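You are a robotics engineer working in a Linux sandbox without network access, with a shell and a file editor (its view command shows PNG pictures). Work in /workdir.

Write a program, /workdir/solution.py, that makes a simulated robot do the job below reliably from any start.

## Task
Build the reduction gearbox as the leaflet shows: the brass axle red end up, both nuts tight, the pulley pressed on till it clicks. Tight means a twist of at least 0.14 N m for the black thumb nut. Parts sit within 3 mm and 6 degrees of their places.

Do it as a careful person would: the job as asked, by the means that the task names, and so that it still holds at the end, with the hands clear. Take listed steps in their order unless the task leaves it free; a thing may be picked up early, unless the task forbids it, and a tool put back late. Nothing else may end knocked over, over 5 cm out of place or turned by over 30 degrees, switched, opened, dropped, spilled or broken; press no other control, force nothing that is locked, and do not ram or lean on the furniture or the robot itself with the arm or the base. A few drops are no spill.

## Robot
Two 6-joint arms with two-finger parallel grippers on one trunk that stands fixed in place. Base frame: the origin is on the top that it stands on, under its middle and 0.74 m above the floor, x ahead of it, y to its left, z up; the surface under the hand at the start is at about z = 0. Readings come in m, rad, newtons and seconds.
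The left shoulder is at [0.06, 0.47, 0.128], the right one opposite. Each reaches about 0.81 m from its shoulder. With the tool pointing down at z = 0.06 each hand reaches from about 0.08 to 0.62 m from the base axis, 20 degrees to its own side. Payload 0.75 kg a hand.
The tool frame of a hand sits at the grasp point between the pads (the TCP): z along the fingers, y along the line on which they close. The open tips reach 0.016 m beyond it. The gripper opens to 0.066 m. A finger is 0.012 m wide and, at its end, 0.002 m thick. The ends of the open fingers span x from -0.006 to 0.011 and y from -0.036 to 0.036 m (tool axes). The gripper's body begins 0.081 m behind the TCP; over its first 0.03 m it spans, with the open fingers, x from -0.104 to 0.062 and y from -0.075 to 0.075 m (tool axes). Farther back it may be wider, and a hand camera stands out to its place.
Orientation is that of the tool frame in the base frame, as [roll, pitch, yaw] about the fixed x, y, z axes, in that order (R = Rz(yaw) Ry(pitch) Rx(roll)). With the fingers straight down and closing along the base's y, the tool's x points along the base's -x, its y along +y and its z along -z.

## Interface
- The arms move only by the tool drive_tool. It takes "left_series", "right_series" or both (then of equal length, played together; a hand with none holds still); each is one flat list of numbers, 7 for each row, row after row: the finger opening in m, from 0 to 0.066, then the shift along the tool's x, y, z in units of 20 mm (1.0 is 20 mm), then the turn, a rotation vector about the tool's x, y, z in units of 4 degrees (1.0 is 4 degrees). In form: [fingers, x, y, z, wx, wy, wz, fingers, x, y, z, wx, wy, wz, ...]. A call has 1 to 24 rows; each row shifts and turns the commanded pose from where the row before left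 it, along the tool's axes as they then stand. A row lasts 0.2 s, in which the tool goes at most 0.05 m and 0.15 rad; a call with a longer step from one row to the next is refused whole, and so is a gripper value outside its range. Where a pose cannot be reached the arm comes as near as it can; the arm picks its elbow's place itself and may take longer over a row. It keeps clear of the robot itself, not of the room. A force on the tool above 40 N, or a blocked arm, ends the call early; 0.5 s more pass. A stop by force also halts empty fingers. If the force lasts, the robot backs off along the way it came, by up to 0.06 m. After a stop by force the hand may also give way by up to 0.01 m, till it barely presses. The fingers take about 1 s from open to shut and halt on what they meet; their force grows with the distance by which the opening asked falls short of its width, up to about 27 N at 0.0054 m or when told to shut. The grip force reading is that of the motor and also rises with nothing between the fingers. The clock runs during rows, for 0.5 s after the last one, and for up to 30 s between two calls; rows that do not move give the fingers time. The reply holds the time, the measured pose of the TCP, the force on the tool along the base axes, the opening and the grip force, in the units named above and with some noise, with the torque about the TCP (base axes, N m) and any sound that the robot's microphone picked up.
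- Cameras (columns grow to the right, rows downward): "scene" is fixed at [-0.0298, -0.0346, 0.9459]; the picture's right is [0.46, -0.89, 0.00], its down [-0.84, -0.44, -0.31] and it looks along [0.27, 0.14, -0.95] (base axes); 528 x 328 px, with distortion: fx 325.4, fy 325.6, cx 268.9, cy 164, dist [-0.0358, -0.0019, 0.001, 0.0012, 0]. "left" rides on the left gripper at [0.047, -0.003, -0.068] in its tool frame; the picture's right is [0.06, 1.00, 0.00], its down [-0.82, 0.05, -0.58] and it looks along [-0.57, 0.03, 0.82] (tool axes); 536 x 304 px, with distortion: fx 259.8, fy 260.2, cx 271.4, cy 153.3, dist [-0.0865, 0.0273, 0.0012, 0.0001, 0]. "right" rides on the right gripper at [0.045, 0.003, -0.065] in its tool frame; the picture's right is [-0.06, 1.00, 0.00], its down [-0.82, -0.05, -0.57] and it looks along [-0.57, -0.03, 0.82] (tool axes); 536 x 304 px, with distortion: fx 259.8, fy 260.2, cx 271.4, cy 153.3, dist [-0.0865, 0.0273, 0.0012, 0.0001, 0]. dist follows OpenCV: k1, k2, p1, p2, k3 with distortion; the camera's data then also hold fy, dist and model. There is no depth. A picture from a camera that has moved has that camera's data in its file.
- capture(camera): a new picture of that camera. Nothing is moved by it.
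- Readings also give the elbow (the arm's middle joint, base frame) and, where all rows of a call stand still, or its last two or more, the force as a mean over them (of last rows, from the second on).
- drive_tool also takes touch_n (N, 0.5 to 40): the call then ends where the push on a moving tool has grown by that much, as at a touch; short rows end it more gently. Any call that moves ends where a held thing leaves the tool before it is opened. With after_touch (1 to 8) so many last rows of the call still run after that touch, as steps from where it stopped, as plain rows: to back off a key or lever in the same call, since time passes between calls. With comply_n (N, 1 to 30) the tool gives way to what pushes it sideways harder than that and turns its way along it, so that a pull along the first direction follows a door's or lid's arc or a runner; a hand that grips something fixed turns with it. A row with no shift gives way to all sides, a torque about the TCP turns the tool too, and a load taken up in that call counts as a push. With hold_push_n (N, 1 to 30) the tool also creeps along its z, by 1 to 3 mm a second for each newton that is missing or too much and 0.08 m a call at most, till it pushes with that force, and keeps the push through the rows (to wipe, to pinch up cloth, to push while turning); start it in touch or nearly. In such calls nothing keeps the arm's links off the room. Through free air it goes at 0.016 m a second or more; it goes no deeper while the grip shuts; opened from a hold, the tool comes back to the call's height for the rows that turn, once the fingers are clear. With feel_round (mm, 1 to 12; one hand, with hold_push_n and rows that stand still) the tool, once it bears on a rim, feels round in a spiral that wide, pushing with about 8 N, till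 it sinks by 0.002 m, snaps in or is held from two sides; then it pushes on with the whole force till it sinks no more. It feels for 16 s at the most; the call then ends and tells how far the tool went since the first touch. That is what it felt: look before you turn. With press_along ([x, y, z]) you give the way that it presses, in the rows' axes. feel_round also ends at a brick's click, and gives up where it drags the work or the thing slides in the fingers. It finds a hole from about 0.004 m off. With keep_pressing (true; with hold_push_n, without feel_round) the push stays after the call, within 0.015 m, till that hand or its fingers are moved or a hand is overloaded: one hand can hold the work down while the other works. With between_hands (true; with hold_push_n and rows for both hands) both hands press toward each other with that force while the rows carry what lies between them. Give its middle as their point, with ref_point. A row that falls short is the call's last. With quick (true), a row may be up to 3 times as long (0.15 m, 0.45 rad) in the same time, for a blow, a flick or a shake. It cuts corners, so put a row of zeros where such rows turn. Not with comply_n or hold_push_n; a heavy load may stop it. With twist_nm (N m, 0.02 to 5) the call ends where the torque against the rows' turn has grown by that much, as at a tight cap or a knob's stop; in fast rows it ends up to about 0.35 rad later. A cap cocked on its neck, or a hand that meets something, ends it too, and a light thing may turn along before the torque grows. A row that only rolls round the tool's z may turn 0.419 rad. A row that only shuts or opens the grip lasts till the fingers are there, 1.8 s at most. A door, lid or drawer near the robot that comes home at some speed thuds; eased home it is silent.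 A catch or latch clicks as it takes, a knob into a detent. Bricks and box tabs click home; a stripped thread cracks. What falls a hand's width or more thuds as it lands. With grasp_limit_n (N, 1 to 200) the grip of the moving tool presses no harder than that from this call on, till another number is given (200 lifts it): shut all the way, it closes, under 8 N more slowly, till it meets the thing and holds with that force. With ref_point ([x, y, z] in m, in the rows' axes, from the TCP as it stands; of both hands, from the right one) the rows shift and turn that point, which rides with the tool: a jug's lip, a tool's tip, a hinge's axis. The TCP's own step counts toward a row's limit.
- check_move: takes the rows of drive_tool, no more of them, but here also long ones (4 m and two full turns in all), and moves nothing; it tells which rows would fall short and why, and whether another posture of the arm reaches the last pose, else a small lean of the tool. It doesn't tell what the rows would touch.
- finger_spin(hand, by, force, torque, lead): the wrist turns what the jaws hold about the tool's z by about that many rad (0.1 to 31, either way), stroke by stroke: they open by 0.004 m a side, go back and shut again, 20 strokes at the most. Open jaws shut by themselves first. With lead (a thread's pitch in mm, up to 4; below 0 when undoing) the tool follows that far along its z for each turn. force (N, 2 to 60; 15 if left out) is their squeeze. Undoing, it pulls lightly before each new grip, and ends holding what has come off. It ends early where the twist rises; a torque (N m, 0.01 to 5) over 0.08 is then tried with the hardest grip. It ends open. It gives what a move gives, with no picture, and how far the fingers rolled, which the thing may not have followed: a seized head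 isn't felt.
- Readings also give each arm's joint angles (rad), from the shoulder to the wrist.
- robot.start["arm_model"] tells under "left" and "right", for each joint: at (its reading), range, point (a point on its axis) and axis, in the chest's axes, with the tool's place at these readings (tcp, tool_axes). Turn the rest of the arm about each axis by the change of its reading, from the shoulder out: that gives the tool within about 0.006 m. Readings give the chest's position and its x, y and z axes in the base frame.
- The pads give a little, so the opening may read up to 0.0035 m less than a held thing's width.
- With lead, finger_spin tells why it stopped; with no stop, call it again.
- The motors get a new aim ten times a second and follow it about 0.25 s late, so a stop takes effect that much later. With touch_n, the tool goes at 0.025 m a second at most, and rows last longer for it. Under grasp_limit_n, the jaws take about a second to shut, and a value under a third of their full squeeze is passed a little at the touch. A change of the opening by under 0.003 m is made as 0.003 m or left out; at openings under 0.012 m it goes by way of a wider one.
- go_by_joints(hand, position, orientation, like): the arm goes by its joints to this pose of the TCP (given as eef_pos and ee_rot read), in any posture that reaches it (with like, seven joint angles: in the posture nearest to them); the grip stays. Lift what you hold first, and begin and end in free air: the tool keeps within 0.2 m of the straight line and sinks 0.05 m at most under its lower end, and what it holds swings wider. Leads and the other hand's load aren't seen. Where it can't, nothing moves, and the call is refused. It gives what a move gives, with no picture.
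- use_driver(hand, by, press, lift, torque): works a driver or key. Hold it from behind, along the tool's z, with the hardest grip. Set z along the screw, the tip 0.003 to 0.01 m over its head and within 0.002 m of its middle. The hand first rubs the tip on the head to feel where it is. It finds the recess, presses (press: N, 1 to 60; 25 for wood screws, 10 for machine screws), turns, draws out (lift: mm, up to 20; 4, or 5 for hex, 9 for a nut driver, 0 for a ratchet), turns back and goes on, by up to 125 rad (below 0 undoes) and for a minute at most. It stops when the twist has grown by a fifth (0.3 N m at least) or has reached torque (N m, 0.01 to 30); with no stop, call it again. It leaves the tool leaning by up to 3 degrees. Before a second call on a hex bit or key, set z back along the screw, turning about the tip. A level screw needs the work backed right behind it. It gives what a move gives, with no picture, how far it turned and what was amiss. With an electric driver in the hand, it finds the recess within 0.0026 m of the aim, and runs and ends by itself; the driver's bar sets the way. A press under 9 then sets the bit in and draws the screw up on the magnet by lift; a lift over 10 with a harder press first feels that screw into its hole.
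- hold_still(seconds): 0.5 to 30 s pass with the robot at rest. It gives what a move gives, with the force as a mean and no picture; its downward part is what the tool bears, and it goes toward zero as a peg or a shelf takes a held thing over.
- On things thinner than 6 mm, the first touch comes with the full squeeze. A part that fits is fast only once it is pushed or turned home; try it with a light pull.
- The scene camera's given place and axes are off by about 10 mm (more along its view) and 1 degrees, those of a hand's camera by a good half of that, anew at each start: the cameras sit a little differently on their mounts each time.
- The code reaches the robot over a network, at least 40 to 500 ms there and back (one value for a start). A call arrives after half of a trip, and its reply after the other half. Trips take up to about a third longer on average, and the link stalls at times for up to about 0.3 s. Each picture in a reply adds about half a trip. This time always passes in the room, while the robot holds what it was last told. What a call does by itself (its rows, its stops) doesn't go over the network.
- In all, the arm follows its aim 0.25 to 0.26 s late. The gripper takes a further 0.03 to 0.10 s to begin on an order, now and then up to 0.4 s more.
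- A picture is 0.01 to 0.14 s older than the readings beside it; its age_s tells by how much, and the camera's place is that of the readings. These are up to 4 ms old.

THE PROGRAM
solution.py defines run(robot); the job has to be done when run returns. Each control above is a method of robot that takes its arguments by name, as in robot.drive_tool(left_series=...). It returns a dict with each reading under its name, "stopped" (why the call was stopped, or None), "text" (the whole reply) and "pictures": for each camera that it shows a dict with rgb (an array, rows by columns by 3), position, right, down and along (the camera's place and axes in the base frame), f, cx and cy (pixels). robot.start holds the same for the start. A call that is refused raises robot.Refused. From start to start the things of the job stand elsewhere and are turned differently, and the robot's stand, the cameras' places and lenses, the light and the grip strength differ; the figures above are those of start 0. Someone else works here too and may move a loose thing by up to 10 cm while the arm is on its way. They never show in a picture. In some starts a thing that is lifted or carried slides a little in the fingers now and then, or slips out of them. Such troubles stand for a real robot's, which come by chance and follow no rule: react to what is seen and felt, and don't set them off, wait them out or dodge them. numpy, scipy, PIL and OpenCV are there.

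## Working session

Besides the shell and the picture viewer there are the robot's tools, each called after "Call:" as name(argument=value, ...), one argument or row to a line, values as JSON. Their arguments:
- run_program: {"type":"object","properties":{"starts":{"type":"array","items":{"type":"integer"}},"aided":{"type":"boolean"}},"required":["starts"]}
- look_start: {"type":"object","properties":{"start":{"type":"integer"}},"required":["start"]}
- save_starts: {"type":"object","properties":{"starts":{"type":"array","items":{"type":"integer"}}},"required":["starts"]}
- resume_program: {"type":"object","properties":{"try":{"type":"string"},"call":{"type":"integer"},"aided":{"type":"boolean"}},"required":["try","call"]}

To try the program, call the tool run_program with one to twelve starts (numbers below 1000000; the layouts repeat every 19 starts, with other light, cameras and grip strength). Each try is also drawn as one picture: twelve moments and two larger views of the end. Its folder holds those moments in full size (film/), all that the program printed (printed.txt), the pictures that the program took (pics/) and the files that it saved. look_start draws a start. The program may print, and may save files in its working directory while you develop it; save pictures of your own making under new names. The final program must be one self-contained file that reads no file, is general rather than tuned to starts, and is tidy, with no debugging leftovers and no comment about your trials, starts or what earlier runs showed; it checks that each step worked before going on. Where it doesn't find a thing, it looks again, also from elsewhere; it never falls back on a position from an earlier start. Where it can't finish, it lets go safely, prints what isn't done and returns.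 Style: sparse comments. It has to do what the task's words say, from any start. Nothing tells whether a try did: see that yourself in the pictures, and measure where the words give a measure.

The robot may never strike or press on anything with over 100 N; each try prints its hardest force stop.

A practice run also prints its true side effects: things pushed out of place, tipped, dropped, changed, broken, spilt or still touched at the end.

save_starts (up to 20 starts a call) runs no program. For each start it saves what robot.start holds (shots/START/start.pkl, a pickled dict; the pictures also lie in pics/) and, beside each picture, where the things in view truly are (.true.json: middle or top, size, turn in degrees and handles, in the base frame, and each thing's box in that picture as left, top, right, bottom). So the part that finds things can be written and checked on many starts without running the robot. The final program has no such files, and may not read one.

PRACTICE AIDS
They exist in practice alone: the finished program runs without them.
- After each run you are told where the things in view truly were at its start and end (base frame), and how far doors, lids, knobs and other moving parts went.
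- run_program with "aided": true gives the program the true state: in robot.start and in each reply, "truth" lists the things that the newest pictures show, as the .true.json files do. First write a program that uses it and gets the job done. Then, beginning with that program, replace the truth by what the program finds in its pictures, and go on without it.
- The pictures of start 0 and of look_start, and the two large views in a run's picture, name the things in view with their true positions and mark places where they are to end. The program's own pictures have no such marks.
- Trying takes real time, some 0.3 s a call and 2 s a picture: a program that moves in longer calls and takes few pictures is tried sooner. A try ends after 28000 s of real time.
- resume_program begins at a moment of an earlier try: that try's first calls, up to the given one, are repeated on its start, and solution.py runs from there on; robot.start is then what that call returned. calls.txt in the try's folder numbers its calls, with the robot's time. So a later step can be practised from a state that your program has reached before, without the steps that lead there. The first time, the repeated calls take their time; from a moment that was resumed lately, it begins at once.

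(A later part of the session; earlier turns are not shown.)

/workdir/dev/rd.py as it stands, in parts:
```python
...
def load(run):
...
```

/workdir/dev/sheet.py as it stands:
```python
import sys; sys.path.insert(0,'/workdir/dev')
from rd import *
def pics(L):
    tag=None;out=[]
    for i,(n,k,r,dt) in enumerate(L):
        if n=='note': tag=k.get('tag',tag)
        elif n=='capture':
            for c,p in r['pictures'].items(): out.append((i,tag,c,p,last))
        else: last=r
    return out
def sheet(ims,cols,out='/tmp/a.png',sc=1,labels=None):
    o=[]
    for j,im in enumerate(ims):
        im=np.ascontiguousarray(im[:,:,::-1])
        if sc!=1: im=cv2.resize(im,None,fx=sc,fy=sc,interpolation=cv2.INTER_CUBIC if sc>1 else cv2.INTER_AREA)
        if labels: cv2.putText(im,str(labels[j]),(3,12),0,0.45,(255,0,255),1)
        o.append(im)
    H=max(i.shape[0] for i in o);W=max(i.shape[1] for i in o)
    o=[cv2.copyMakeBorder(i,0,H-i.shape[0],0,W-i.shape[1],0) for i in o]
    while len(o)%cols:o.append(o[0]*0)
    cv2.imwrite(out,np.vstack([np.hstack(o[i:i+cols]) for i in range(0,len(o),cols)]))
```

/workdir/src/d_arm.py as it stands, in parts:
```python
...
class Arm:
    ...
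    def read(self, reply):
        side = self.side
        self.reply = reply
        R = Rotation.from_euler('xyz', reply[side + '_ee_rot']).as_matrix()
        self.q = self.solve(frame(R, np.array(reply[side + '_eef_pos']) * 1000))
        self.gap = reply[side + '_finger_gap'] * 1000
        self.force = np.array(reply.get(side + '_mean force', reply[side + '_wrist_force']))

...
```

```bash
cd /workdir && cat src/g_job.py
```

```text
# ---------------------------------------------------------------- the job

class Grip(NamedTuple):
    """How a part is held: its width there, the height of the fingertips on it and of the grip's top."""
    width: float
    tips: float
    top: float


class Step(NamedTuple):
    """A part's place along the bed, and its foot's height when seated and when it first meets the bed."""
    kind: str
    x: float
    seat: float
    mouth: float

    @property
    def low(self):
        """How far down the hand can go with the part."""
        return max(self.seat, 23 - GRIPS[self.kind].tips)


GRIPS = {'motor': Grip(24, 10, 27), 'steel axle': Grip(6, 28, 48), 'brass axle': Grip(6, 30, 50),
         'long collar': Grip(13, 4, 18), 'short collar': Grip(13, 1.8, 9), 'white gear': Grip(18, 8, 16),
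         'yellow gear': Grip(18, 8, 16), 'green gear': Grip(16, 7.8, 14), 'bridge plate': Grip(24, -2.5, 6),
         'thumb nut': Grip(22, 2.5, 12), 'pulley': Grip(34, 2.5, 14)}
STEPS = [Step('motor', POCKET, 4, 20), Step('steel axle', FIRST, 20, 32), Step('steel axle', MIDDLE, 20, 32),
         Step('brass axle', OUTPUT, 20, 32), Step('long collar', OUTPUT, 32, 86), Step('short collar', MIDDLE, 32, 74),
         Step('white gear', FIRST, 32, 74), Step('yellow gear', MIDDLE, 41, 74), Step('green gear', OUTPUT, 50, 86),
         Step('bridge plate', 0, 64.7, 86), Step('thumb nut', POSTS[0], 70.7, 81), Step('thumb nut', POSTS[1], 70.7, 81),
         Step('pulley', OUTPUT, 74, 86)]
CRUISE = 130.
SPARE = 12.


def attitude(T):
    """The yaw and lean of a tool that points about downward."""
    return atan2(T[1, 1], T[0, 1]) - pi / 2, atan2(-T[2, 0], -T[2, 2])


def grasp_pose(kind, pose, yaw, lean):
    """The tool's pose that holds a part which stands at pose."""
    grip, R = GRIPS[kind], tool_down(yaw, lean)
    tips = max(grip.tips, 1.5 - pose[2, 3])
    pad = R @ [0 if kind == 'thumb nut' else 2, 0, TIP - (grip.top - tips) / 2]
    lowest = min((R @ [x, 0, TIP])[2] for x in (-3, 9))
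    return frame(R, (*pose[:2, 3] - pad[:2], pose[2, 3] + tips - lowest))


class Job:
    def __init__(self, robot):
        self.robot = robot
        self.arms = [Arm(robot, side) for side in ('right', 'left')]
        self.room = Room(self.arms)
        self.load = self.hold = self.grasped = self.hold_spread = None
        self.placed = []

    # ------------------------------------------------------------ moving about

    def cruise(self):
        return CRUISE + (max(0, self.hold[2, 3] - TIP) if self.load else 0)

    def move(self, arm, T, step=30.):
        if not arm.go(T, step):
            raise Trouble(f'the {arm.side} hand was stopped: {arm.reply["stopped"]}')

    def travel(self, arm, T):
        """Up, across and down to T, by way of free space where the straight way is barred."""
        for other in self.arms:
            if other is not arm and apart(other.pose(), other.polar(*PARKED)) > 30:
                self.cross(other, other.polar(*PARKED))
        self.cross(arm, T)

    def cross(self, arm, T):
        now = arm.pose()
        start, end = (shift(0, 0, max(0, self.cruise() - M[2, 3])) @ M for M in (now, T))
        if start[2, 3] > now[2, 3] + 5:
            self.move(arm, start, 20)
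        if any(self.room.risk(arm, arm.pose(q), arm.grip, [self.load]) > 30 for q in arm.line(end, 30)[:-1]):
            middle = [260, np.clip((start[1, 3] + end[1, 3]) / 2, *sorted(arm.shoulder[1] * np.array([0.3, 0.8]))),
                      max(start[2, 3], end[2, 3])]
            for M in (start, end):
                self.move(arm, frame(M[:3, :3], middle), 40)
        self.move(arm, end, 40)
        if end[2, 3] > T[2, 3]:
            self.move(arm, T, 20)

    # ------------------------------------------------------------ finding things

    def survey(self):
        for arm in self.arms:
            arm.sync()
            arm.mount = View(self.robot.start['pictures'][arm.side], arm).fit_mount()[0]
            self.move(arm, arm.polar(*PARKED), 40)
        views = []
        for arm in self.arms:
            for spot in SURVEY:
                self.travel(arm, arm.polar(*spot, 200))
                views.append(arm.look())
            own = [view.fit_mount() for view in views[-len(SURVEY)::2]]
            twists = [untwist(mount @ inv(arm.mount)) for mount, fit in own if fit.support > 0.85]
            arm.mount = twist(np.median(twists or [np.zeros(6)], 0)) @ arm.mount
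        for view in views:
            view.prepare()
        sightings = gather(views, 'bed', 0, 8, 0.6)[0][1] + gather(views, 'bridge plate', REST_HEIGHT, 8, 0.6)[0][1]
        calibrate(sightings)
        for view in views:
            view.prepare()
        self.bed, self.bridge = sightings[0][1], sightings[-1][1]
        self.room.things = [self.bed, self.bridge]
        self.room.leaflet = self.bridge.pose[0, 3] + 75
        self.room.fixtures.append((REST, level(self.bridge.pose, 0)))
        for kind in ('rack', 'green gear', 'yellow gear', 'pulley', 'white gear', 'thumb nut', 'short collar',
                     'long collar', 'motor'):
            for thing, seen in gather(views, kind, 0, 1.5, 0.5, self.room.things)[:LOOSE.get(kind, 1)]:
                self.room.things.append(thing)
                sightings += seen
        calibrate(sightings)
        rack = self.first('rack')
        axles = [Thing(kind, rack.pose @ shift(x, 0, 4)) for kind, x in zip(('steel axle', 'steel axle', 'brass axle'), SLOTS)]
        self.room.things += axles
        for arm in self.arms[::-1]:
            sightings += self.circle_round(arm)
        calibrate(sightings)
        for axle, x in zip(axles, SLOTS):
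            axle.pose = rack.pose @ shift(x, 0, 4)
        for arm in self.arms: trace('calib', arm.side, np.degrees(arm.errors), untwist(arm.offset) * [1, 1, 1, 57, 57, 57])  # dev

    def circle_round(self, arm):
        """Looks at the bed or the bridge plate with the wrist turned several ways."""
        target = min(self.bed, self.bridge, key=lambda thing: norm(thing.pose[:2, 3] - arm.shoulder[:2]) - 60 * (thing is self.bed))
        point = target.pose[:3, 3]
        outward = atan2(*(point - arm.shoulder)[1::-1])
        sightings = []
        for turn, wanted in ((-130, -10), (-70, 5), (0, 15), (70, -15), (130, 0)):
            poses = []
            for lean, ahead in itertools.product((-25, -15, -5, 5, 15), (-15, 20, 55)):
                R = tool_down(outward + radians(turn), radians(lean))
                poses.append((abs(lean - wanted) / 10 + abs(ahead - 20) / 50,
                              frame(R, point - R @ [ahead, 0, 0] - R[:, 2] * 140)))
            cost, T = self.room.best_pose(arm, poses, OPEN)
            if cost > 8:
                continue
            self.travel(arm, T)
            view = arm.look()
            for thing in self.room.things:
                others = self.room.near(thing.pose, thing)
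                if thing.shape.paint and norm(thing.pose[:3, 3] - view.eye) < 350 \
                        and view.outline(thing.shape, thing.pose, others)[1] > (0.9 if thing.shape.round else 0.4):
                    fit = view.match(thing.shape, thing.pose, (7, 7, 0), self.doubt(view, thing.pose, 5), others)
                    if fit.support > 0.6:
                        sightings.append((view, thing, fit))
        return sightings

    @staticmethod
    def doubt(view, pose, times):
        return ON_TABLE + own_axes(view.arm.wobble(view.q), pose) * times ** 2

    def first(self, kind):
        return next(thing for thing in self.room.things if thing.kind == kind and thing not in self.placed)

    # ------------------------------------------------------------ planning

    def options(self, arm, kind, pose, lean, but, rise):
        yaws = np.radians(np.arange(0, 360, 15)) if SHAPES[kind].round else heading(pose) + np.array([0, pi])
        poses = [(0., grasp_pose(kind, pose, yaw, lean)) for yaw in yaws]
        top = CRUISE + max(0, GRIPS[kind].tips) - poses[0][1][2, 3]
        return self.room.best_pose(arm, poses, GRIPS[kind].width + SPARE, but, (0, 15, max(top, rise)))

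    def plan(self, part, goal, rise, arms=None):
        """The best (cost, arm, pose to take the part, pose to set it at goal)."""
        best = np.inf, None, None, None
        for lean in (0,) if part.kind == 'thumb nut' and goal[2, 3] > 50 else (0, 8, -8, 16, -16, 24, -24, 32, -32):
            for arm in arms or self.arms:
                cost = (lean / 14) ** 2 + 0.3 * (lean < 0)
                if cost >= best[0]:
                    continue
                take = self.options(arm, part.kind, part.pose, radians(lean), [part], 0)
                if cost + take[0] >= best[0]:
                    continue
                put = self.options(arm, part.kind, goal, radians(lean), [part], rise)
                if not part.shape.round and put[1] is not None:
                    T = goal @ inv(part.pose) @ take[1]
                    put = self.room.best_pose(arm, [(0, T)], GRIPS[part.kind].width + SPARE, [part], (0, rise))
                if cost + take[0] + put[0] < best[0]:
                    best = cost + take[0] + put[0], arm, take[1], put[1]
        return best

    # ------------------------------------------------------------ picking

    def settle(self, arm, T, tolerance=0.7, tries=3):
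        for _ in range(tries):
            self.move(arm, T, 10)
            miss = arm.pose()[:3, 3] - T[:3, 3]
            if norm(miss * [1, 1, 0.6]) < tolerance or arm.force[2] > 3:
                break
        trace('settled', _ + 1, miss, arm.force)  # dev

    def pick(self, arm, part, T):
        grip = GRIPS[part.kind]
        yaw, lean = attitude(T)
        if arm.grip < OPEN:
            arm.fingers(OPEN)
        self.travel(arm, T @ shift(0, 0, -max(50, (CRUISE - T[2, 3]) / cos(lean))))
        view = arm.look()
        others = self.room.near(part.pose, part)
        fit = view.match(part.shape, part.pose, (6, 6, 0), self.doubt(view, part.pose, 2), others)
        trace('far', part.kind, fit.support, fit.seen, untwist(inv(part.pose) @ fit.pose) * [1, 1, 1, 57, 57, 57], view=view, fits=[(part.shape, fit.pose, others)])  # dev
        if fit.support < 0.3:
            raise Trouble(f'the {part.kind} is not where it was')
        arm.fingers(grip.width + SPARE)
        for rise in (part.shape.height - grip.tips + 10, 5, 0):
            pose = level(fit.pose, fit.pose[2, 3])
            if not part.shape.round:
                yaw += wrap(heading(pose) - yaw, pi)
            self.settle(arm, shift(0, 0, rise) @ grasp_pose(part.kind, pose, yaw, lean), 3 if rise else 1)
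            view = arm.look()
            last = fit
            spread = fit.spread + own_axes(arm.wobble(view.q), fit.pose) + spread_of(1, 1, 0.5, 0, 0, 5)
            fit = view.match(part.shape, fit.pose, (2.5, 2.5, 0), spread, others)
            trace('near', fit.support, fit.seen, untwist(inv(last.pose) @ fit.pose) * [1, 1, 1, 57, 57, 57], 'z', fit.pose[2, 3], 'in tool', (inv(view.tool) @ fit.pose)[:3, 3], view=view, fits=[(part.shape, fit.pose, others)])  # dev
        arm.fingers(0)
        self.load, self.hold = part, inv(view.tool) @ fit.pose
        self.hold[1, 3] = 0
        self.grasped = self.hold
        self.hold_spread = own_axes(spread_of(0.8, 0.3, 1, 0.5, 1.5, 1), self.hold, frame(p=self.hold[:3, 3])) + spread_of(0, 0, 0, 0, 0, 5 if part.shape.round else 0.1)
        trace('shut', arm.gap, arm.reply[arm.side + '_grip_force'], arm.force)  # dev
        self.move(arm, shift(0, 0, 30) @ arm.pose(), 8)
        self.see_load(arm.look())

    def see_load(self, view):
        fit = view.match(self.load.shape, view.tool @ self.grasped, (2, 2, 0), self.hold_spread)
        trace('held', view.gap, fit.support, fit.seen, 'moved', (inv(view.tool) @ fit.pose - self.grasped)[:3, 3], 'up', np.degrees((inv(view.tool) @ fit.pose)[:2, 2]), 'true', true_of(self.load.kind, fit.pose), view=view, fits=[(self.load.shape, fit.pose, [])])  # dev
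        if fit.support > 0.4:
            self.hold = inv(view.tool) @ fit.pose
        self.load.pose = view.tool @ self.hold

    # ------------------------------------------------------------ placing

    def see_bed(self, view, spread, reach):
        bed = self.bed
        others = [thing for thing in self.placed] + ([self.load] if self.load else [])
        fit = view.match(bed.shape, bed.pose, (reach, reach, 0), spread, others)
        trace('bed', fit.support, fit.seen, untwist(inv(bed.pose) @ fit.pose) * [1, 1, 1, 57, 57, 57], 'sd', np.sqrt(np.diag(fit.spread)) * [1, 1, 1, 57, 57, 57], view=view, fits=[(bed.shape, fit.pose, others)])  # dev
        if fit.support > 0.4:
            self.set_bed(fit.pose)
            return fit.spread
        return spread

    def set_bed(self, pose):
        for thing in self.placed:
            thing.pose = pose @ inv(self.bed.pose) @ thing.pose
        self.bed.pose = pose

    def over(self, x, z, T):
        """The tool's pose, turned about like T, that holds the load upright at this place of the bed."""
        goal = self.bed.pose @ shift(x, 0, z)
        if self.load.shape.round:
            goal = goal @ flat(0, 0, heading(inv(goal) @ T @ self.hold))
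        return goal @ inv(self.hold)

    def place(self, arm, step, T):
        self.set_bed(level(self.bed.pose, 0))
        spread = None
        for above in (45, 14, 6):
            goal = self.over(step.x, step.mouth + above, T)
            self.travel(arm, goal) if spread is None else self.move(arm, goal, 12)
            view = arm.look()
            self.see_load(view)
            spread = self.see_bed(view, self.doubt(view, self.bed.pose, 2), 6) if spread is None else \
                self.see_bed(view, spread + own_axes(arm.wobble(view.q), self.bed.pose) * 0.3, 1.5)
        checkpoint(self, 'over')  # dev
        self.insert(arm, step, T)
        self.release(arm, step)

    def insert(self, arm, step, T):
        z, feels = step.mouth + 6, 0
        end = step.low - 2
        while z > end:
            z = max(end, z - (2.5 if z > step.mouth - 6 else 7))
            arm.go(self.over(step.x, z, T), 4, learn=z > step.mouth + 1)
            off = self.offset(arm, step)
            trace('down', z - step.seat, off, arm.force, sounds(arm))  # dev
            if off[2] + step.seat > z + 2 and arm.force[2] > 3.5:
                if off[2] + step.seat < end + 5 or feels > 1:
                    break
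                self.see_load(arm.look())
                checkpoint(self, 'stall')  # dev
                feels += 1
                arm.read(self.robot.drive_tool(**{arm.side + '_series': [0.] * 7 * 4}, hold_push_n=4, feel_round=3,
                                               press_along=(-arm.pose()[2, :3]).tolist()))
                trace('felt', self.offset(arm, step), arm.force, sounds(arm))  # dev
                arm.sync()
                self.see_load(arm.look())
                z = self.offset(arm, step)[2] + step.seat
        self.see_load(arm.look())
        checkpoint(self, 'down')  # dev
        if step.kind == 'thumb nut' or self.offset(arm, step)[2] + step.seat > end + 7:
            raise Trouble('not down')

    def release(self, arm, step):
        arm.fingers(GRIPS[step.kind].width + 8)
        part, self.load = self.load, None
        part.pose = self.bed.pose @ shift(step.x, 0, step.seat)
        self.placed.append(part)
        self.move(arm, shift(0, 0, step.mouth - step.seat + 35) @ arm.pose(), 10)
        arm.fingers(OPEN)
        view = arm.look()
        self.see_bed(view, self.doubt(view, self.bed.pose, 2), 3)
        trace('truth', true_of(part.kind, part.pose))  # dev

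    def offset(self, arm, step):
        return (inv(self.bed.pose) @ arm.pose() @ self.hold)[:3, 3] - [step.x, 0, step.seat]

    def relay(self, part, goal, rise):
        best = np.inf, None
        for spot in grid(range(140, 361, 40), range(-120, 121, 40)):
            pose = flat(*spot)
            if self.room.clearance(pose[None, :3, 3] + 3 * UP, [part]) < 40:
                continue
            dummy = Thing(part.kind, pose)
            a = self.plan(part, pose, 0)
            if a[0] < best[0]:
                b = self.plan(dummy, goal, rise)
                if a[0] + b[0] < best[0]:
                    best = a[0] + b[0], a, pose
            if best[0] < 1.5:
                break
        _, (_, arm, take, put), pose = best
        self.pick(arm, part, take)
        goal = flat(*pose[:2, 3], heading(put @ self.hold)) @ inv(self.hold)
        self.travel(arm, shift(0, 0, 10) @ goal)
        arm.go(shift(0, 0, -2) @ goal, 4, learn=False)
        arm.fingers(GRIPS[part.kind].width + SPARE)
        part.pose, self.load = pose, None
        self.move(arm, shift(0, 0, 40) @ arm.pose(), 10)

    def do(self, step):
        checkpoint(self, 'step')  # dev
        goal, rise = self.bed.pose @ shift(step.x, 0, step.low), step.mouth - step.low + 45
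        part = self.first(step.kind)
        cost, arm, take, put = self.plan(part, goal, rise)
        if cost > 8 and 'axle' not in step.kind:
            self.relay(part, goal, rise)
            cost, arm, take, put = self.plan(part, goal, rise)
        trace('=== plan', step, cost, arm.side, arm.joints(take), arm.joints(put))  # dev
        self.pick(arm, part, take)
        self.place(arm, step, put)


PARKED = 210, 0, 0, 220


def run(robot):
    job = Job(robot)
    job.survey()
    for step in STEPS:
        job.do(step)
```

```bash
cd /workdir && cat dev/log.py dev/env.py dev/trk.py dev/vs.py; ls runs; ls runs/016* | head -30; ls start0 start0/pics shots/0 shots/0/pics
```

```text
import pickle as _pk, time as _tm, os as _os
np.set_printoptions(suppress=True,linewidth=250,precision=1)
_LOG=[None,0]
def sounds(arm):
    return [l for l in arm.reply['text'].split('\n') if l and not l.startswith(('left','right','chest','clock','stops so'))] or ''
def trace(*a,view=None,fits=()):
    tag=f'[{_LOG[0].n}]' if _LOG[0] else ''
    print(tag,*[f'{x:.2f}' if isinstance(x,(float,np.floating)) else x for x in a],flush=True)
    if view is not None and _LOG[0]:
        im=cv2.resize(view.rgb,None,fx=2,fy=2,interpolation=cv2.INTER_CUBIC) if getattr(view,'im',None) is None else view.im
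        for shape,pose,others in fits:
            e=view.outline(shape,pose,others)[0]
            for u in view.project(apply(inv(view.camera)@pose,e[:,:3])): cv2.circle(im,(int((u[0]+.5)*2),int((u[1]+.5)*2)),1,(255,0,255),-1)
        view.im=im; cv2.imwrite(f'v{_LOG[0].n:04d}.jpg',im[:,:,::-1])
class Logged:
    def __init__(self, robot):
        self._r=robot; self.start=robot.start; self.Refused=robot.Refused; self.last_truth=[]
        self._f=open('log.pkl','wb'); self.n=0; self.t0=_tm.time(); _LOG[0]=self
        self._put('start',{},robot.start,0)
    def _put(self,name,k,r,dt):
        q=dict(r)
        if q.get('pictures'):
            self.last_truth=q.get('truth') or []
            q['pictures']={c:dict(p,rgb=None,png=cv2.imencode('.png',p['rgb'])[1].tobytes()) for c,p in q['pictures'].items()}
        _pk.dump((name,k,q,dt),self._f); self._f.flush()
    def __getattr__(self,name):
        def call(**k):
            if _tm.time()-self.t0>LIMIT: raise SystemExit('dev time limit')
            t=_tm.time(); r=getattr(self._r,name)(**k); self.n+=1
            self._put(name,k,r,_tm.time()-t); return r
        return call

_NAMES={'gearbox bed':'bed','pinion motor':'motor','short steel axle':'steel axle','long output axle':'brass axle','white nylon gear':'white gear','yellow nylon gear':'yellow gear','green nylon gear':'green gear','black thumb nut':'thumb nut','output pulley':'pulley'}
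def true_of(kind,pose):
    c=[t for t in _LOG[0].last_truth if _NAMES.get(t['name'],t['name'])==kind]
    if not c: return None
    t=min(c,key=lambda t:norm(np.array(t['centre'][:2])*1000-pose[:2,3]))
    return f"{[round(1000*v) for v in t['centre'][:2]]} foot {t['foot_top_z'][0]*1000:.0f} tilt {t['tilt']}"
class _P(_pk.Pickler):
    def persistent_id(s,o):
        if isinstance(o,Logged): return ('robot',)
        if isinstance(o,type) and globals().get(o.__name__) is o and o.__module__==__name__: return ('cls',o.__name__)
        if isinstance(o,Shape):
            for k,v in SHAPES.items():
                if v is o: return ('shape',k)
            for k,v in globals().items():
                if v is o: return ('cls',k)
class _U(_pk.Unpickler):
    def persistent_load(s,p): return _LOG[0] if p[0]=='robot' else SHAPES[p[1]] if p[0]=='shape' else globals()[p[1]]
def checkpoint(job,tag):
    with open(f'ck_{_LOG[0].n:04d}_{tag}.pkl','wb') as f: _P(f).dump(job)
LIMIT,RESUME=1500,None
def run(robot):
    robot=Logged(robot)
    if RESUME:
        import glob
        robot.n=RESUME[1]
        job=_U(open(sorted(glob.glob(f'/workdir/runs/{RESUME[0]}/ck_{RESUME[1]:04d}_*.pkl'))[-1],'rb')).load()
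    else:
        job=Job(robot); job.survey()
    try: main(job)
    except Trouble as e: trace('TROUBLE',e)
def main(job):
    for step in STEPS[len(job.placed):]: job.do(step)
import sys,glob,os; sys.path.insert(0,'/workdir/dev')
from sheet import *
for _f in sorted(glob.glob('/workdir/src/*.py')): exec(compile(open(_f).read(),_f,'exec'))
np.set_printoptions(suppress=True,linewidth=200,precision=2)
class FakeRobot:
    def __init__(s,st): s.start=st
def setup(L):
    R=FakeRobot(L[0][2]); arms={s:Arm(R,s) for s in('left','right')}
    for s,a in arms.items():
        a.mount=View(R.start['pictures'][s],a).fit_mount()[0]
    return R,arms
def views(L,arms,tags=None):
    o={}
    for i,tag,c,p,last in pics(L):
        if c in arms and (tags is None or tag in tags):
            arms[c].read(last); o[i]=View(p,arms[c]); o[i].tag=tag; o[i].idx=i
    return o
NAMES={'gearbox bed':'bed','pinion motor':'motor','short steel axle':'steel axle','long output axle':'brass axle','white nylon gear':'white gear','yellow nylon gear':'yellow gear','green nylon gear':'green gear','black thumb nut':'thumb nut','output pulley':'pulley'}
def truth(L):
    o=[]
    for e in L:
        for t in e[2].get('truth') or []:
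            k=NAMES.get(t['name'],t['name'])
            if k in SHAPES and not any(u.kind==k and norm(u.pose[:2,3]-np.array(t['centre'][:2])*1000)<5 for u in o):
                o.append(Thing(k,flat(t['centre'][0]*1000,t['centre'][1]*1000,radians(t['yaw']),t['foot_top_z'][0]*1000)))
    b=[u for u in o if u.kind=='brass axle']
    if b: o.append(Thing('rack',flat(b[0].pose[0,3],b[0].pose[1,3]+38,-pi/2)))
    return o
def overlay(v,items,sc=2,mask=True,crop=None):
    im=cv2.resize(v.rgb,None,fx=sc,fy=sc,interpolation=cv2.INTER_CUBIC)
    if mask:
        for c in cv2.findContours(v.free.copy(),cv2.RETR_LIST,cv2.CHAIN_APPROX_NONE)[0]: cv2.polylines(im,[((c+.5)*sc).astype(np.int32)],True,(0,255,0),1)
    for shape,pose,others in items:
        e=v.outline(shape,pose,others)[0]
        for u in v.project(apply(inv(v.camera)@pose,e[:,:3])): cv2.circle(im,(int((u[0]+.5)*sc),int((u[1]+.5)*sc)),1,(255,0,255),-1)
    if crop is not None:
        u=(v.project(apply(inv(v.camera),crop[0]))*sc).astype(int);w=crop[1]
        im=cv2.copyMakeBorder(im,w,w,w,w,0);u=u.clip(0,np.array(im.shape[1::-1])-2*w);im=im[u[1]:u[1]+2*w,u[0]:u[0]+2*w]
    return im
def sight_truth(V,T,reach,minsup=0.55,kinds=None):
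    S=[]
    for v in V.values():
        v.prepare()
        for t in T:
            if t.kind in('steel axle','brass axle') or (kinds and t.kind not in kinds): continue
            d=norm(t.pose[:3,3]-v.eye);oth=[u for u in T if u is not t and norm(u.pose[:3,3]-t.pose[:3,3])<150]
            if d>420 or v.outline(t.shape,t.pose,oth)[1]<(0.9 if t.shape.round else 0.45): continue
            p=t.pose
            if reach>8: p=v.search(t.shape,p,(reach,reach,0),2,oth,np.radians([-4,0,4]))
            turns=np.arange(6)/6*2*pi/t.shape.teeth[0] if t.shape.teeth else (0,)
            p=v.search(t.shape,p,(4,4,0),0.6,oth,turns)
            A=adjoint(inv(p)@v.camera)
            sp=A@(spread_of(8,8,8,3,3,3) if reach>8 else spread_of(1.5,1.5,1.5,.4,.4,.4))@A.T+spread_of(3,3,.1,.1,.1,3)
            f=v.fit(t.shape,p,sp,oth,reaches=(8,6,4,3,2,1.5) if reach>8 else (3,2,1.5))
            if f.support>minsup: S.append((v,t,f))
    return S
def calib_truth(run,tags=None):
    L=load(run);R,arms=setup(L);V=views(L,arms,tags);T=truth(L)
    for t in T: t.true=t.pose.copy()
    S=sight_truth(V,T,36,0.6,('bed','bridge plate'));calibrate(S)
    S=sight_truth(V,T,12,0.55);calibrate(S)
    S=sight_truth(V,T,4,0.45);w=calibrate(S)
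    for v in V.values(): v.prepare();v.wob=w.get(v,np.zeros(6))
    return L,arms,V,T,S
def cached(r):
    import pickle
    c,T=pickle.load(open('/workdir/dev/cal.pkl','rb'))[r];L=load(r);R=FakeRobot(L[0][2]);arms={s:Arm(R,s) for s in c}
    for s,a in arms.items(): a.errors,a.offset,a.mount=c[s]
    return L,arms,views(L,arms),[Thing(*t) for t in T]
def trace(*a,**k): pass
def checkpoint(*a): pass
def true_of(*a): pass
def sounds(*a): pass
import pickle as _pk
def loadjob(run,call=None):
    class _U(_pk.Unpickler):
        def persistent_load(s,p): return None if p[0]=='robot' else SHAPES[p[1]] if p[0]=='shape' else globals()[p[1]]
    fs=sorted(glob.glob(f'/workdir/runs/{run}*/ck_{"*" if call is None else "%04d"%call}_*.pkl'))
    return _U(open(fs[0],'rb')).load()
def jobviews(run):
    job=loadjob(run);L=load(run.rstrip('/')+'/');return job,L,views(L,{a.side:a for a in job.arms})
def tr(L,i,kind):
    return [(np.array(t['centre'])*1000,t['foot_top_z'][0]*1000,t['tilt']) for t in L[i][2].get('truth') or [] if NAMES.get(t['name'],t['name'])==kind]
def moves(L,side):
    R=FakeRobot(L[0][2]);a=Arm(R,side);T=a.chain(a.q)[0];out=[];last=a.q.copy()
    for i,(n,k,r,dt) in enumerate(L[1:],1):
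        if n=='go_by_joints' and k['hand']==side:
            T=frame(Rotation.from_euler('xyz',k['orientation']).as_matrix(),np.array(k['position'])*1000)
        if n=='capture' : continue
        q0=a.q.copy();a.read(r)
        if n=='drive_tool' and side+'_series' in k:
            s=np.array(k[side+'_series']).reshape(-1,7);aims=[a.solve(T)]
            for row in s:
                T=T@twist(np.r_[row[1:4]*20,row[4:]*radians(4)]);aims.append(a.solve(T))
            out.append((i,q0,np.array(aims),a.q.copy(),a.force.copy(),len(k)>1))
    return a,out
import sys,cv2,numpy as np,glob
run=glob.glob(f'/workdir/runs/{sys.argv[1]}*')[0]
args=[a for a in sys.argv[2:] if not a.startswith('-')]
full='-f' in sys.argv; gain=1.6 if '-b' in sys.argv else 1
ims=[]
for a in args:
    im=cv2.imread(f'{run}/v{int(a):04d}.jpg'); im=cv2.resize(im,None,fx=.65,fy=.65,interpolation=cv2.INTER_AREA) if full else im[:460,300:800]
    im=np.ascontiguousarray(np.clip(im*float(gain),0,255).astype(np.uint8)); cv2.putText(im,a,(3,14),0,.5,(0,255,255),1); ims.append(im)
n=2 if full else 3
n=min(n,len(ims))
while len(ims)%n: ims.append(ims[0]*0)
cv2.imwrite('/tmp/a.png',np.vstack([np.hstack(ims[i:i+n]) for i in range(0,len(ims),n)]))
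002_start0
003_start0
004_start1
005_start1
006_start1
007_start1
008_start0
008_start2
009_start1
009_start12
009_start17
009_start4
009_start6
009_start8
010_start6
011_start6
012_start6
013_start6
014_start6
015_start6
016_start6
017_start6
calls.txt
ck_0068_step.pkl
ck_0090_over.pkl
ck_0097_down.pkl
ck_0101_step.pkl
ck_0122_over.pkl
ck_0130_down.pkl
ck_0134_step.pkl
ck_0157_over.pkl
ck_0162_stall.pkl
ck_0167_down.pkl
ck_0171_step.pkl
ck_0192_over.pkl
ck_0200_down.pkl
ck_0204_step.pkl
ck_0224_over.pkl
ck_0238_down.pkl
ck_0242_step.pkl
ck_0261_over.pkl
ck_0273_down.pkl
ck_0277_step.pkl
ck_0297_over.pkl
ck_0302_stall.pkl
ck_0307_stall.pkl
ck_0312_down.pkl
film
film.png
log.pkl
pics
printed.txt
shots/0:
pics
start.pkl

shots/0/pics:
000_left.json
000_left.png
000_left.true.json
000_right.json
000_right.png
000_right.true.json
000_scene.json
000_scene.png
000_scene.true.json

start0:
pics

start0/pics:
000_left.json
000_left.png
000_right.json
000_right.png
000_scene.json
000_scene.png
```

```bash
cd /workdir && python -c "
import cv2
im=cv2.imread('start0/pics/000_scene.png');print(im.shape)
cv2.imwrite('/tmp/s.png',cv2.resize(im,None,fx=2,fy=2,interpolation=cv2.INTER_CUBIC))
"; python dev/vs.py 016 297 302 307 312 -f -b; tail -60 runs/016*/printed.txt | cut -c1-220
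```

```text
(328, 528, 3)
[242] === plan Step(kind='short collar', x=7.4, seat=32, mouth=74) 0.37 left [-0.7  0.1  2.2  0.   0.8  0.1] [-1.3  0.1  2.   0.   1.   0. ]
[244] far short collar 0.91 1.00 [-1.   0.6 -1.2  0.1  0.2  1.5]
[246] settled 1 [-0.3  0.7 -0.2] [-0.7 -0.7 -1.1]
[247] near 0.87 1.00 [-0.3 -0.4 -0.9 -0.1 -0.  -2.3] z -2.13 in tool [ 1.5 -0.4 36.5]
[248] settled 1 [-0.8  1.4 -0.1] [0.3 0.3 0.2]
[249] near 0.77 1.00 [ 0.3 -0.1 -0.3 -0.1 -0.2  0.7] z -2.42 in tool [ 0.8 -0.1 24.9]
[250] settled 1 [-0.4 -0.7 -0.1] [-1.4  1.5  0.1]
[251] near 0.83 1.00 [-0.2  0.   0.1 -0.  -0.1 -0.4] z -2.35 in tool [ 2.4  1.2 19.7]
[252] shut 11.80 24.70 [-0.3  0.5 -0.2]
[254] held 11.80 0.82 0.63 moved [-0.1 -0.   0.1] up [ 0.8 -0.2] true [289, 270] foot 30 tilt 0
[257] held 11.80 0.83 0.63 moved [-0.1 -0.   0.1] up [ 0.7 -0.2] true [159, 139] foot 122 tilt 1
[257] bed 0.91 0.24 [-0.3  0.1  0.8  0.2  0.3 -0. ] sd [0.1 0.1 0.3 0.2 0.2 0.1]
[259] held 11.80 0.77 0.63 moved [ 0.1  0.  -0.2] up [ 0.2 -0.3] true [156, 138] foot 91 tilt 0
[259] bed 0.86 0.19 [ 0.1 -0.1  0.1 -0.   0.  -0.1] sd [0.1 0.1 0.2 0.2 0.1 0.1]
[261] held 11.80 0.85 0.63 moved [-0. -0.  0.] up [ 0.7 -0.3] true [156, 140] foot 83 tilt 0
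[261] bed 0.86 0.19 [-0.   0.2  0.1  0.   0.   0. ] sd [0.1 0.1 0.2 0.2 0.1 0.1]
[262] down 45.50 [ 0.9  0.6 45.9] [-0.5  0.4 -0.3] 
[263] down 43.00 [-0.6  0.2 42. ] [ 0.  -0.9 -0.8] 
[264] down 40.50 [ 0.1  0.1 40.4] [0.  1.3 0.7] 
[265] down 38.00 [-0.  -0.2 36.9] [ 1.1 -0.6  0. ] 
[266] down 35.50 [-0.5 -0.6 34.6] [ 0.5 -0.8  0.2] 
[267] down 28.50 [ 1.6 -0.  27.3] [-0.7  0.9 -0.1] 
[268] down 21.50 [ 1.  -0.1 19.7] [ 0.   0.7 -0.5] 
[269] down 14.50 [ 1.1 -0.5 13.4] [ 0.1 -0.6  0.1] 
[270] down 7.50 [ 1.2 -0.1  6.7] [-0.7  1.2  0.7] 
[271] down 0.50 [ 0.3 -0.3 -0.3] [ 0.1 -0.8  0.9] 
[272] down -2 [-0.1 -0.3 -0.3] [1.  0.5 4.8] 
[273] held 11.80 0.67 0.63 moved [ 0.2  0.  -0.2] up [ 0.6 -0.3] true [157, 139] foot 34 tilt 0
[277] bed 0.78 0.49 [ 0.1  0.1  0.1  0.  -0.  -0. ] sd [0.2 0.1 0.3 0.2 0.2 0.1]
[277] truth [157, 139] foot 34 tilt 0
[277] === plan Step(kind='white gear', x=-25.0, seat=32, mouth=74) 0.02 left [-0.9  0.5  1.6  0.   1.1 -0.1] [-1.3  0.2  1.9  0.   1.   0.1]
[279] far white gear 0.43 1.00 [ 0.   2.8 -1.2  0.1  0.2 -0.2]
[281] settled 1 [-0.3 -0.8 -0.6] [-0.5  0.9 -1.4]
[282] near 0.45 0.78 [ 1.  -2.6  0.1 -0.2  0.   8.1] z -1.08 in tool [-0.2 -0.2 41.4]
[283] settled 1 [ 0.6 -1.2 -0.2] [ 0.7 -1.  -0.9]
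[284] near 0.96 0.76 [-2.1 -0.5  2.1 -0.1 -0.   5.1] z 1.03 in tool [ 4.7 -1.1 27.1]
[286] settled 2 [-0.2  0.1 -0.4] [-0.5  1.2  0. ]
[287] near 0.95 0.71 [ 0.   0.4  0.1  0.  -0.  -0.1] z 1.10 in tool [ 2.2  0.2 23.7]
[288] shut 14.60 24.50 [-0.   0.1 -0.3]
[290] held 14.60 0.83 0.64 moved [ 0.2  0.1 -0.2] up [-0.1  0.4] true [331, 96] foot 31 tilt 0
[293] held 14.60 0.77 0.63 moved [ 0.1  0.1 -0.1] up [0.1 0.2] true [171, 107] foot 116 tilt 0
[293] bed 0.72 0.12 [-0.3  0.1 -0.   0.2  0.   0.5] sd [0.2 0.2 0.7 0.3 0.3 0.3]
[295] held 14.60 0.80 0.64 moved [ 0.2  0.1 -0.1] up [-0.1  0.3] true [171, 110] foot 88 tilt 0
[295] bed 0.67 0.14 [-0.  -0.4  1.1  0.1  0.  -0.5] sd [0.2 0.1 0.3 0.2 0.2 0.1]
[297] held 14.60 0.79 0.64 moved [ 0.2  0.1 -0.2] up [-0.   0.4] true [172, 109] foot 81 tilt 0
[297] bed 0.68 0.14 [ 0.5  0.3  0.3  0.4 -0.  -0. ] sd [0.2 0.1 0.2 0.1 0.2 0.1]
[298] down 45.50 [ 2.  -0.4 45.7] [-0.7  0.8 -0.6] 
[299] down 43.00 [-0.1  0.3 43.7] [-0.3  0.1 -1. ] 
[300] down 40.50 [-1.   0.1 43.3] [-0.7  0.9  0.7] 
[301] down 38.00 [-3.6  0.7 43. ] [-0.4 -0.4  6.9] 
[302] held 14.60 0.78 0.64 moved [ 0.2  0.1 -0.2] up [-0.2  0.3] true [173, 106] foot 75 tilt 1
[303] felt [-3.2 -1.8 43.2] [0.1 0.4 5.1] ['the left tool went since the first touch: [0.0021, 0.0015, 0.0]']
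[305] held 14.60 0.80 0.64 moved [ 0.2  0.1 -0.1] up [-0.2  0.2] true [175, 108] foot 76 tilt 1
[306] down 40.58 [-1.6  0.4 43.3] [-0.9  0.9  5. ] 
[307] held 14.60 0.81 0.64 moved [ 0.1  0.1 -0.1] up [-0.2  0.2] true [172, 108] foot 76 tilt 0
[308] felt [-2.2 -1.7 43.4] [-0.   0.4  5. ] ['the left tool went since the first touch: [0.002, 0.0015, 0.0]']
[310] held 14.60 0.81 0.64 moved [ 0.2  0.1 -0.1] up [-0.4  0.1] true [175, 109] foot 76 tilt 1
[311] down 40.91 [-0.6  0.9 43.2] [-0.2  0.5  4.2] 
[312] held 14.60 0.80 0.64 moved [ 0.2  0.1 -0.1] up [-0.3  0.2] true [171, 109] foot 76 tilt 0
[312] TROUBLE not down
```

View /tmp/s.png

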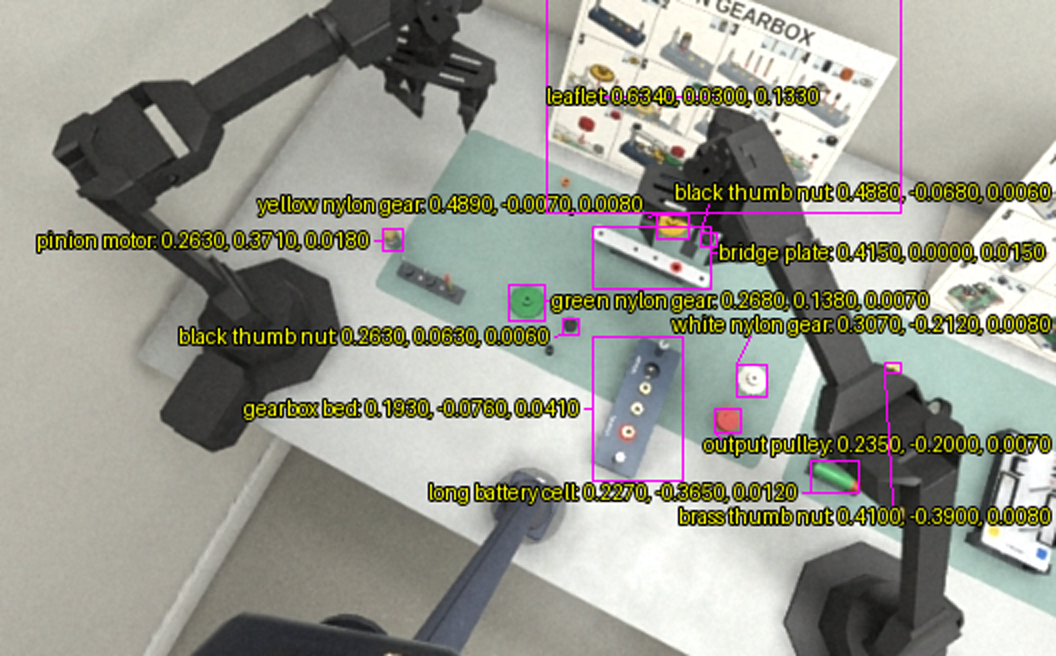

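View /tmp/a.png

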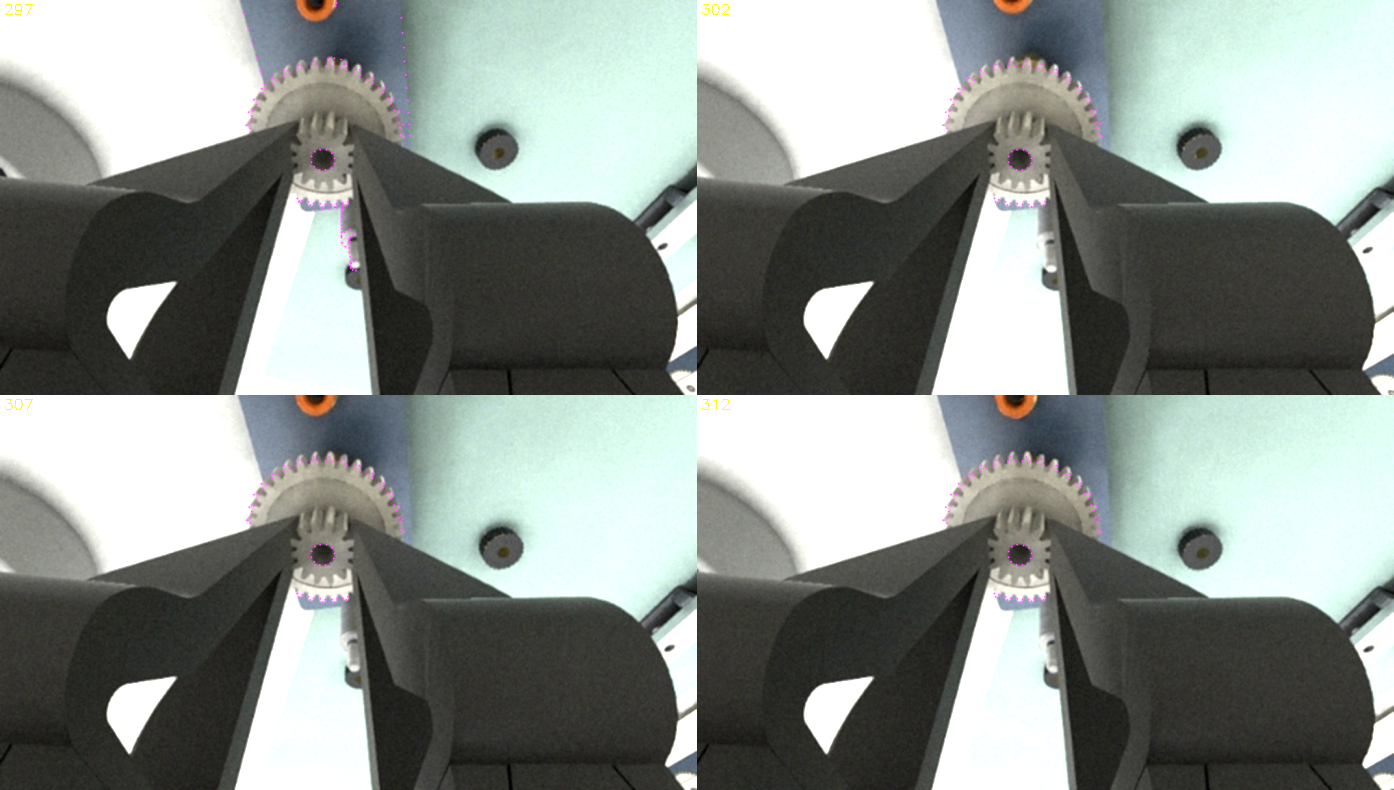

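```bash
cd /workdir && cat dev/sheet.py dev/rd.py; grep -n "bed " runs/016*/printed.txt | cut -c1-160 | head -40; python - <<'E'
exec(open('/workdir/dev/env.py').read())
L=load('016_start6/')
for t in L[-1][2]['truth']: print(t)
E
```

```text
import sys; sys.path.insert(0,'/workdir/dev')
from rd import *
def pics(L):
    tag=None;out=[]
    for i,(n,k,r,dt) in enumerate(L):
        if n=='note': tag=k.get('tag',tag)
        elif n=='capture':
            for c,p in r['pictures'].items(): out.append((i,tag,c,p,last))
        else: last=r
    return out
def sheet(ims,cols,out='/tmp/a.png',sc=1,labels=None):
    o=[]
    for j,im in enumerate(ims):
        im=np.ascontiguousarray(im[:,:,::-1])
        if sc!=1: im=cv2.resize(im,None,fx=sc,fy=sc,interpolation=cv2.INTER_CUBIC if sc>1 else cv2.INTER_AREA)
        if labels: cv2.putText(im,str(labels[j]),(3,12),0,0.45,(255,0,255),1)
        o.append(im)
    H=max(i.shape[0] for i in o);W=max(i.shape[1] for i in o)
    o=[cv2.copyMakeBorder(i,0,H-i.shape[0],0,W-i.shape[1],0) for i in o]
    while len(o)%cols:o.append(o[0]*0)
    cv2.imwrite(out,np.vstack([np.hstack(o[i:i+cols]) for i in range(0,len(o),cols)]))
import pickle,cv2,numpy as np,glob
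def load(run):
    f=glob.glob(f'/workdir/runs/{run}*/**/log.pkl' if not run.endswith('/') else f'/workdir/runs/{run}log.pkl',recursive=True)[0] if not str(run).endswith('.pkl') else run
    out=[]
    with open(f,'rb') as h:
        while True:
            try: e=pickle.load(h)
            except Exception: break
            for p in (e[2].get('pictures') or {}).values():
                if p.get('rgb') is None: p['rgb']=cv2.imdecode(np.frombuffer(p['png'],np.uint8),1)
            out.append(e)
    return out
12:[86] bed 0.67 0.14 [ 0.1  1.6  0.1  0.4 -0.1  0.6] sd [0.1 0.1 0.3 0.1 0.3 0.1]
14:[88] bed 0.56 0.26 [ 0.  -0.5  1.  -0.1 -0.  -0.4] sd [0.2 0.1 0.2 0.1 0.2 0.1]
16:[90] bed 0.52 0.29 [ 0.4 -0.2  0.7 -0.1 -0.1 -0.1] sd [0.2 0.1 0.2 0.1 0.2 0.1]
24:[101] bed 0.74 0.29 [-0.2 -0.3  0.4  0.   0.3 -0.2] sd [0.2 0.2 0.3 0.1 0.2 0.2]
37:[118] bed 0.88 0.22 [-0.1 -0.4  1.2 -0.1  0.2  0.1] sd [0.2 0.1 0.4 0.3 0.3 0.1]
39:[120] bed 0.77 0.19 [ 0.2  0.2  0.2  0.  -0.  -0. ] sd [0.1 0.1 0.3 0.2 0.2 0.1]
41:[122] bed 0.74 0.19 [-0.1  0.2 -0.1  0.  -0.  -0.1] sd [0.1 0.1 0.3 0.2 0.1 0.1]
50:[134] bed 0.76 0.44 [ 0.1 -0.3  0.4  0.1  0.1  0.1] sd [0.2 0.1 0.3 0.2 0.2 0.1]
63:[153] bed 0.88 0.23 [-0.2  0.1  1.1 -0.   0.2 -0. ] sd [0.1 0.1 0.3 0.3 0.2 0.1]
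65:[155] bed 0.81 0.22 [-0.5  0.   0.1  0.   0.1 -0. ] sd [0.1 0.1 0.2 0.2 0.1 0.1]
67:[157] bed 0.78 0.20 [ 0.8  0.3 -0.1  0.1 -0.1 -0. ] sd [0.1 0.1 0.2 0.2 0.1 0.1]
77:[171] bed 0.81 0.50 [-0.2 -0.3  0.  -0.1  0.1 -0. ] sd [0.2 0.1 0.3 0.2 0.2 0.1]
90:[188] bed 0.85 0.23 [-0.1 -0.2  0.6 -0.   0.1  0. ] sd [0.2 0.1 0.4 0.3 0.3 0.1]
92:[190] bed 0.85 0.21 [ 0.   0.2  0.1 -0.   0.1  0.1] sd [0.1 0.1 0.3 0.2 0.2 0.1]
94:[192] bed 0.82 0.21 [ 0.1  0.2  0.2  0.1  0.  -0. ] sd [0.1 0.1 0.2 0.2 0.1 0.1]
103:[204] bed 0.78 0.63 [ 0.2 -0.3 -0.   0.1 -0.   0. ] sd [0.2 0.1 0.3 0.2 0.2 0.1]
116:[220] bed 0.88 0.29 [-0.3  0.   0.6  0.   0.2 -0. ] sd [0.2 0.1 0.4 0.3 0.2 0.1]
118:[222] bed 0.89 0.23 [-0.2  0.1  0.2  0.1  0.1 -0. ] sd [0.1 0.1 0.3 0.2 0.1 0.1]
120:[224] bed 0.88 0.22 [ 0.4 -0.1  0.1 -0.  -0.   0. ] sd [0.1 0.1 0.2 0.2 0.1 0.1]
135:[242] bed 0.81 0.60 [ 0.1 -0.  -0.1  0.  -0.   0. ] sd [0.2 0.1 0.3 0.2 0.2 0.1]
148:[257] bed 0.91 0.24 [-0.3  0.1  0.8  0.2  0.3 -0. ] sd [0.1 0.1 0.3 0.2 0.2 0.1]
150:[259] bed 0.86 0.19 [ 0.1 -0.1  0.1 -0.   0.  -0.1] sd [0.1 0.1 0.2 0.2 0.1 0.1]
152:[261] bed 0.86 0.19 [-0.   0.2  0.1  0.   0.   0. ] sd [0.1 0.1 0.2 0.2 0.1 0.1]
165:[277] bed 0.78 0.49 [ 0.1  0.1  0.1  0.  -0.  -0. ] sd [0.2 0.1 0.3 0.2 0.2 0.1]
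178:[293] bed 0.72 0.12 [-0.3  0.1 -0.   0.2  0.   0.5] sd [0.2 0.2 0.7 0.3 0.3 0.3]
180:[295] bed 0.67 0.14 [-0.  -0.4  1.1  0.1  0.  -0.5] sd [0.2 0.1 0.3 0.2 0.2 0.1]
182:[297] bed 0.68 0.14 [ 0.5  0.3  0.3  0.4 -0.  -0. ] sd [0.2 0.1 0.2 0.1 0.2 0.1]
{'name': 'gearbox bed', 'centre': [0.16, 0.133, 0.041], 'size': [0.196, 0.064, 0.081], 'yaw': 117.0, 'tilt': 0, 'foot_top_z': [0.0, 0.081]}
{'name': 'pinion motor', 'centre': [0.185, 0.084, 0.033], 'size': [0.024, 0.024, 0.036], 'yaw': -78.0, 'tilt': 2, 'foot_top_z': [0.015, 0.051]}
{'name': 'short steel axle', 'centre': [0.171, 0.111, 0.049], 'size': [0.006, 0.006, 0.054], 'yaw': -143.0, 'tilt': 2, 'foot_top_z': [0.022, 0.076]}
{'name': 'short steel axle', 'centre': [-0.187, 0.129, -0.737], 'size': [0.006, 0.006, 0.054], 'yaw': 126.0, 'tilt': 90, 'foot_top_z': [-0.74, -0.734]}
{'name': 'long output axle', 'centre': [0.14, 0.171, 0.055], 'size': [0.006, 0.006, 0.066], 'yaw': -120.0, 'tilt': 0, 'foot_top_z': [0.022, 0.088]}
{'name': 'short collar', 'centre': [0.157, 0.139, 0.039], 'size': [0.013, 0.013, 0.009], 'yaw': -45.0, 'tilt': 0, 'foot_top_z': [0.034, 0.043]}
{'name': 'long collar', 'centre': [0.14, 0.17, 0.043], 'size': [0.013, 0.013, 0.018], 'yaw': -47.0, 'tilt': 0, 'foot_top_z': [0.034, 0.052]}
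{'name': 'white nylon gear', 'centre': [0.171, 0.109, 0.084], 'size': [0.042, 0.042, 0.016], 'yaw': 44.0, 'tilt': 0, 'foot_top_z': [0.076, 0.092]}
{'name': 'yellow nylon gear', 'centre': [0.401, 0.218, 0.008], 'size': [0.047, 0.047, 0.016], 'yaw': 174.0, 'tilt': 0, 'foot_top_z': [0.0, 0.016]}
{'name': 'green nylon gear', 'centre': [0.444, 0.393, 0.007], 'size': [0.052, 0.052, 0.014], 'yaw': -30.0, 'tilt': 0, 'foot_top_z': [0.0, 0.014]}
{'name': 'bridge plate', 'centre': [0.415, 0.05, 0.015], 'size': [0.192, 0.024, 0.006], 'yaw': -90.0, 'tilt': 0, 'foot_top_z': [0.012, 0.018]}
{'name': 'black thumb nut', 'centre': [0.27, 0.097, 0.006], 'size': [0.022, 0.022, 0.012], 'yaw': 92.0, 'tilt': 0, 'foot_top_z': [0.0, 0.012]}
{'name': 'black thumb nut', 'centre': [0.23, -0.023, 0.006], 'size': [0.022, 0.022, 0.012], 'yaw': 108.0, 'tilt': 0, 'foot_top_z': [0.0, 0.012]}
{'name': 'output pulley', 'centre': [0.47, 0.101, 0.007], 'size': [0.034, 0.034, 0.014], 'yaw': 11.0, 'tilt': 0, 'foot_top_z': [0.0, 0.015]}
{'name': 'robot chassis', 'centre': [0.31, -0.56, 0.042], 'size': [0.092, 0.164, 0.054], 'yaw': -90.0, 'tilt': 0, 'foot_top_z': [0.015, 0.069]}
{'name': 'yellow drive motor', 'centre': [0.245, -0.415, 0.011], 'size': [0.019, 0.065, 0.022], 'yaw': -90.0, 'tilt': 0, 'foot_top_z': [0.0, 0.022]}
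```

```bash
cd /workdir && python dev/vs.py 016 101 134 171 277 -f -b
```

```text
(no output)
```

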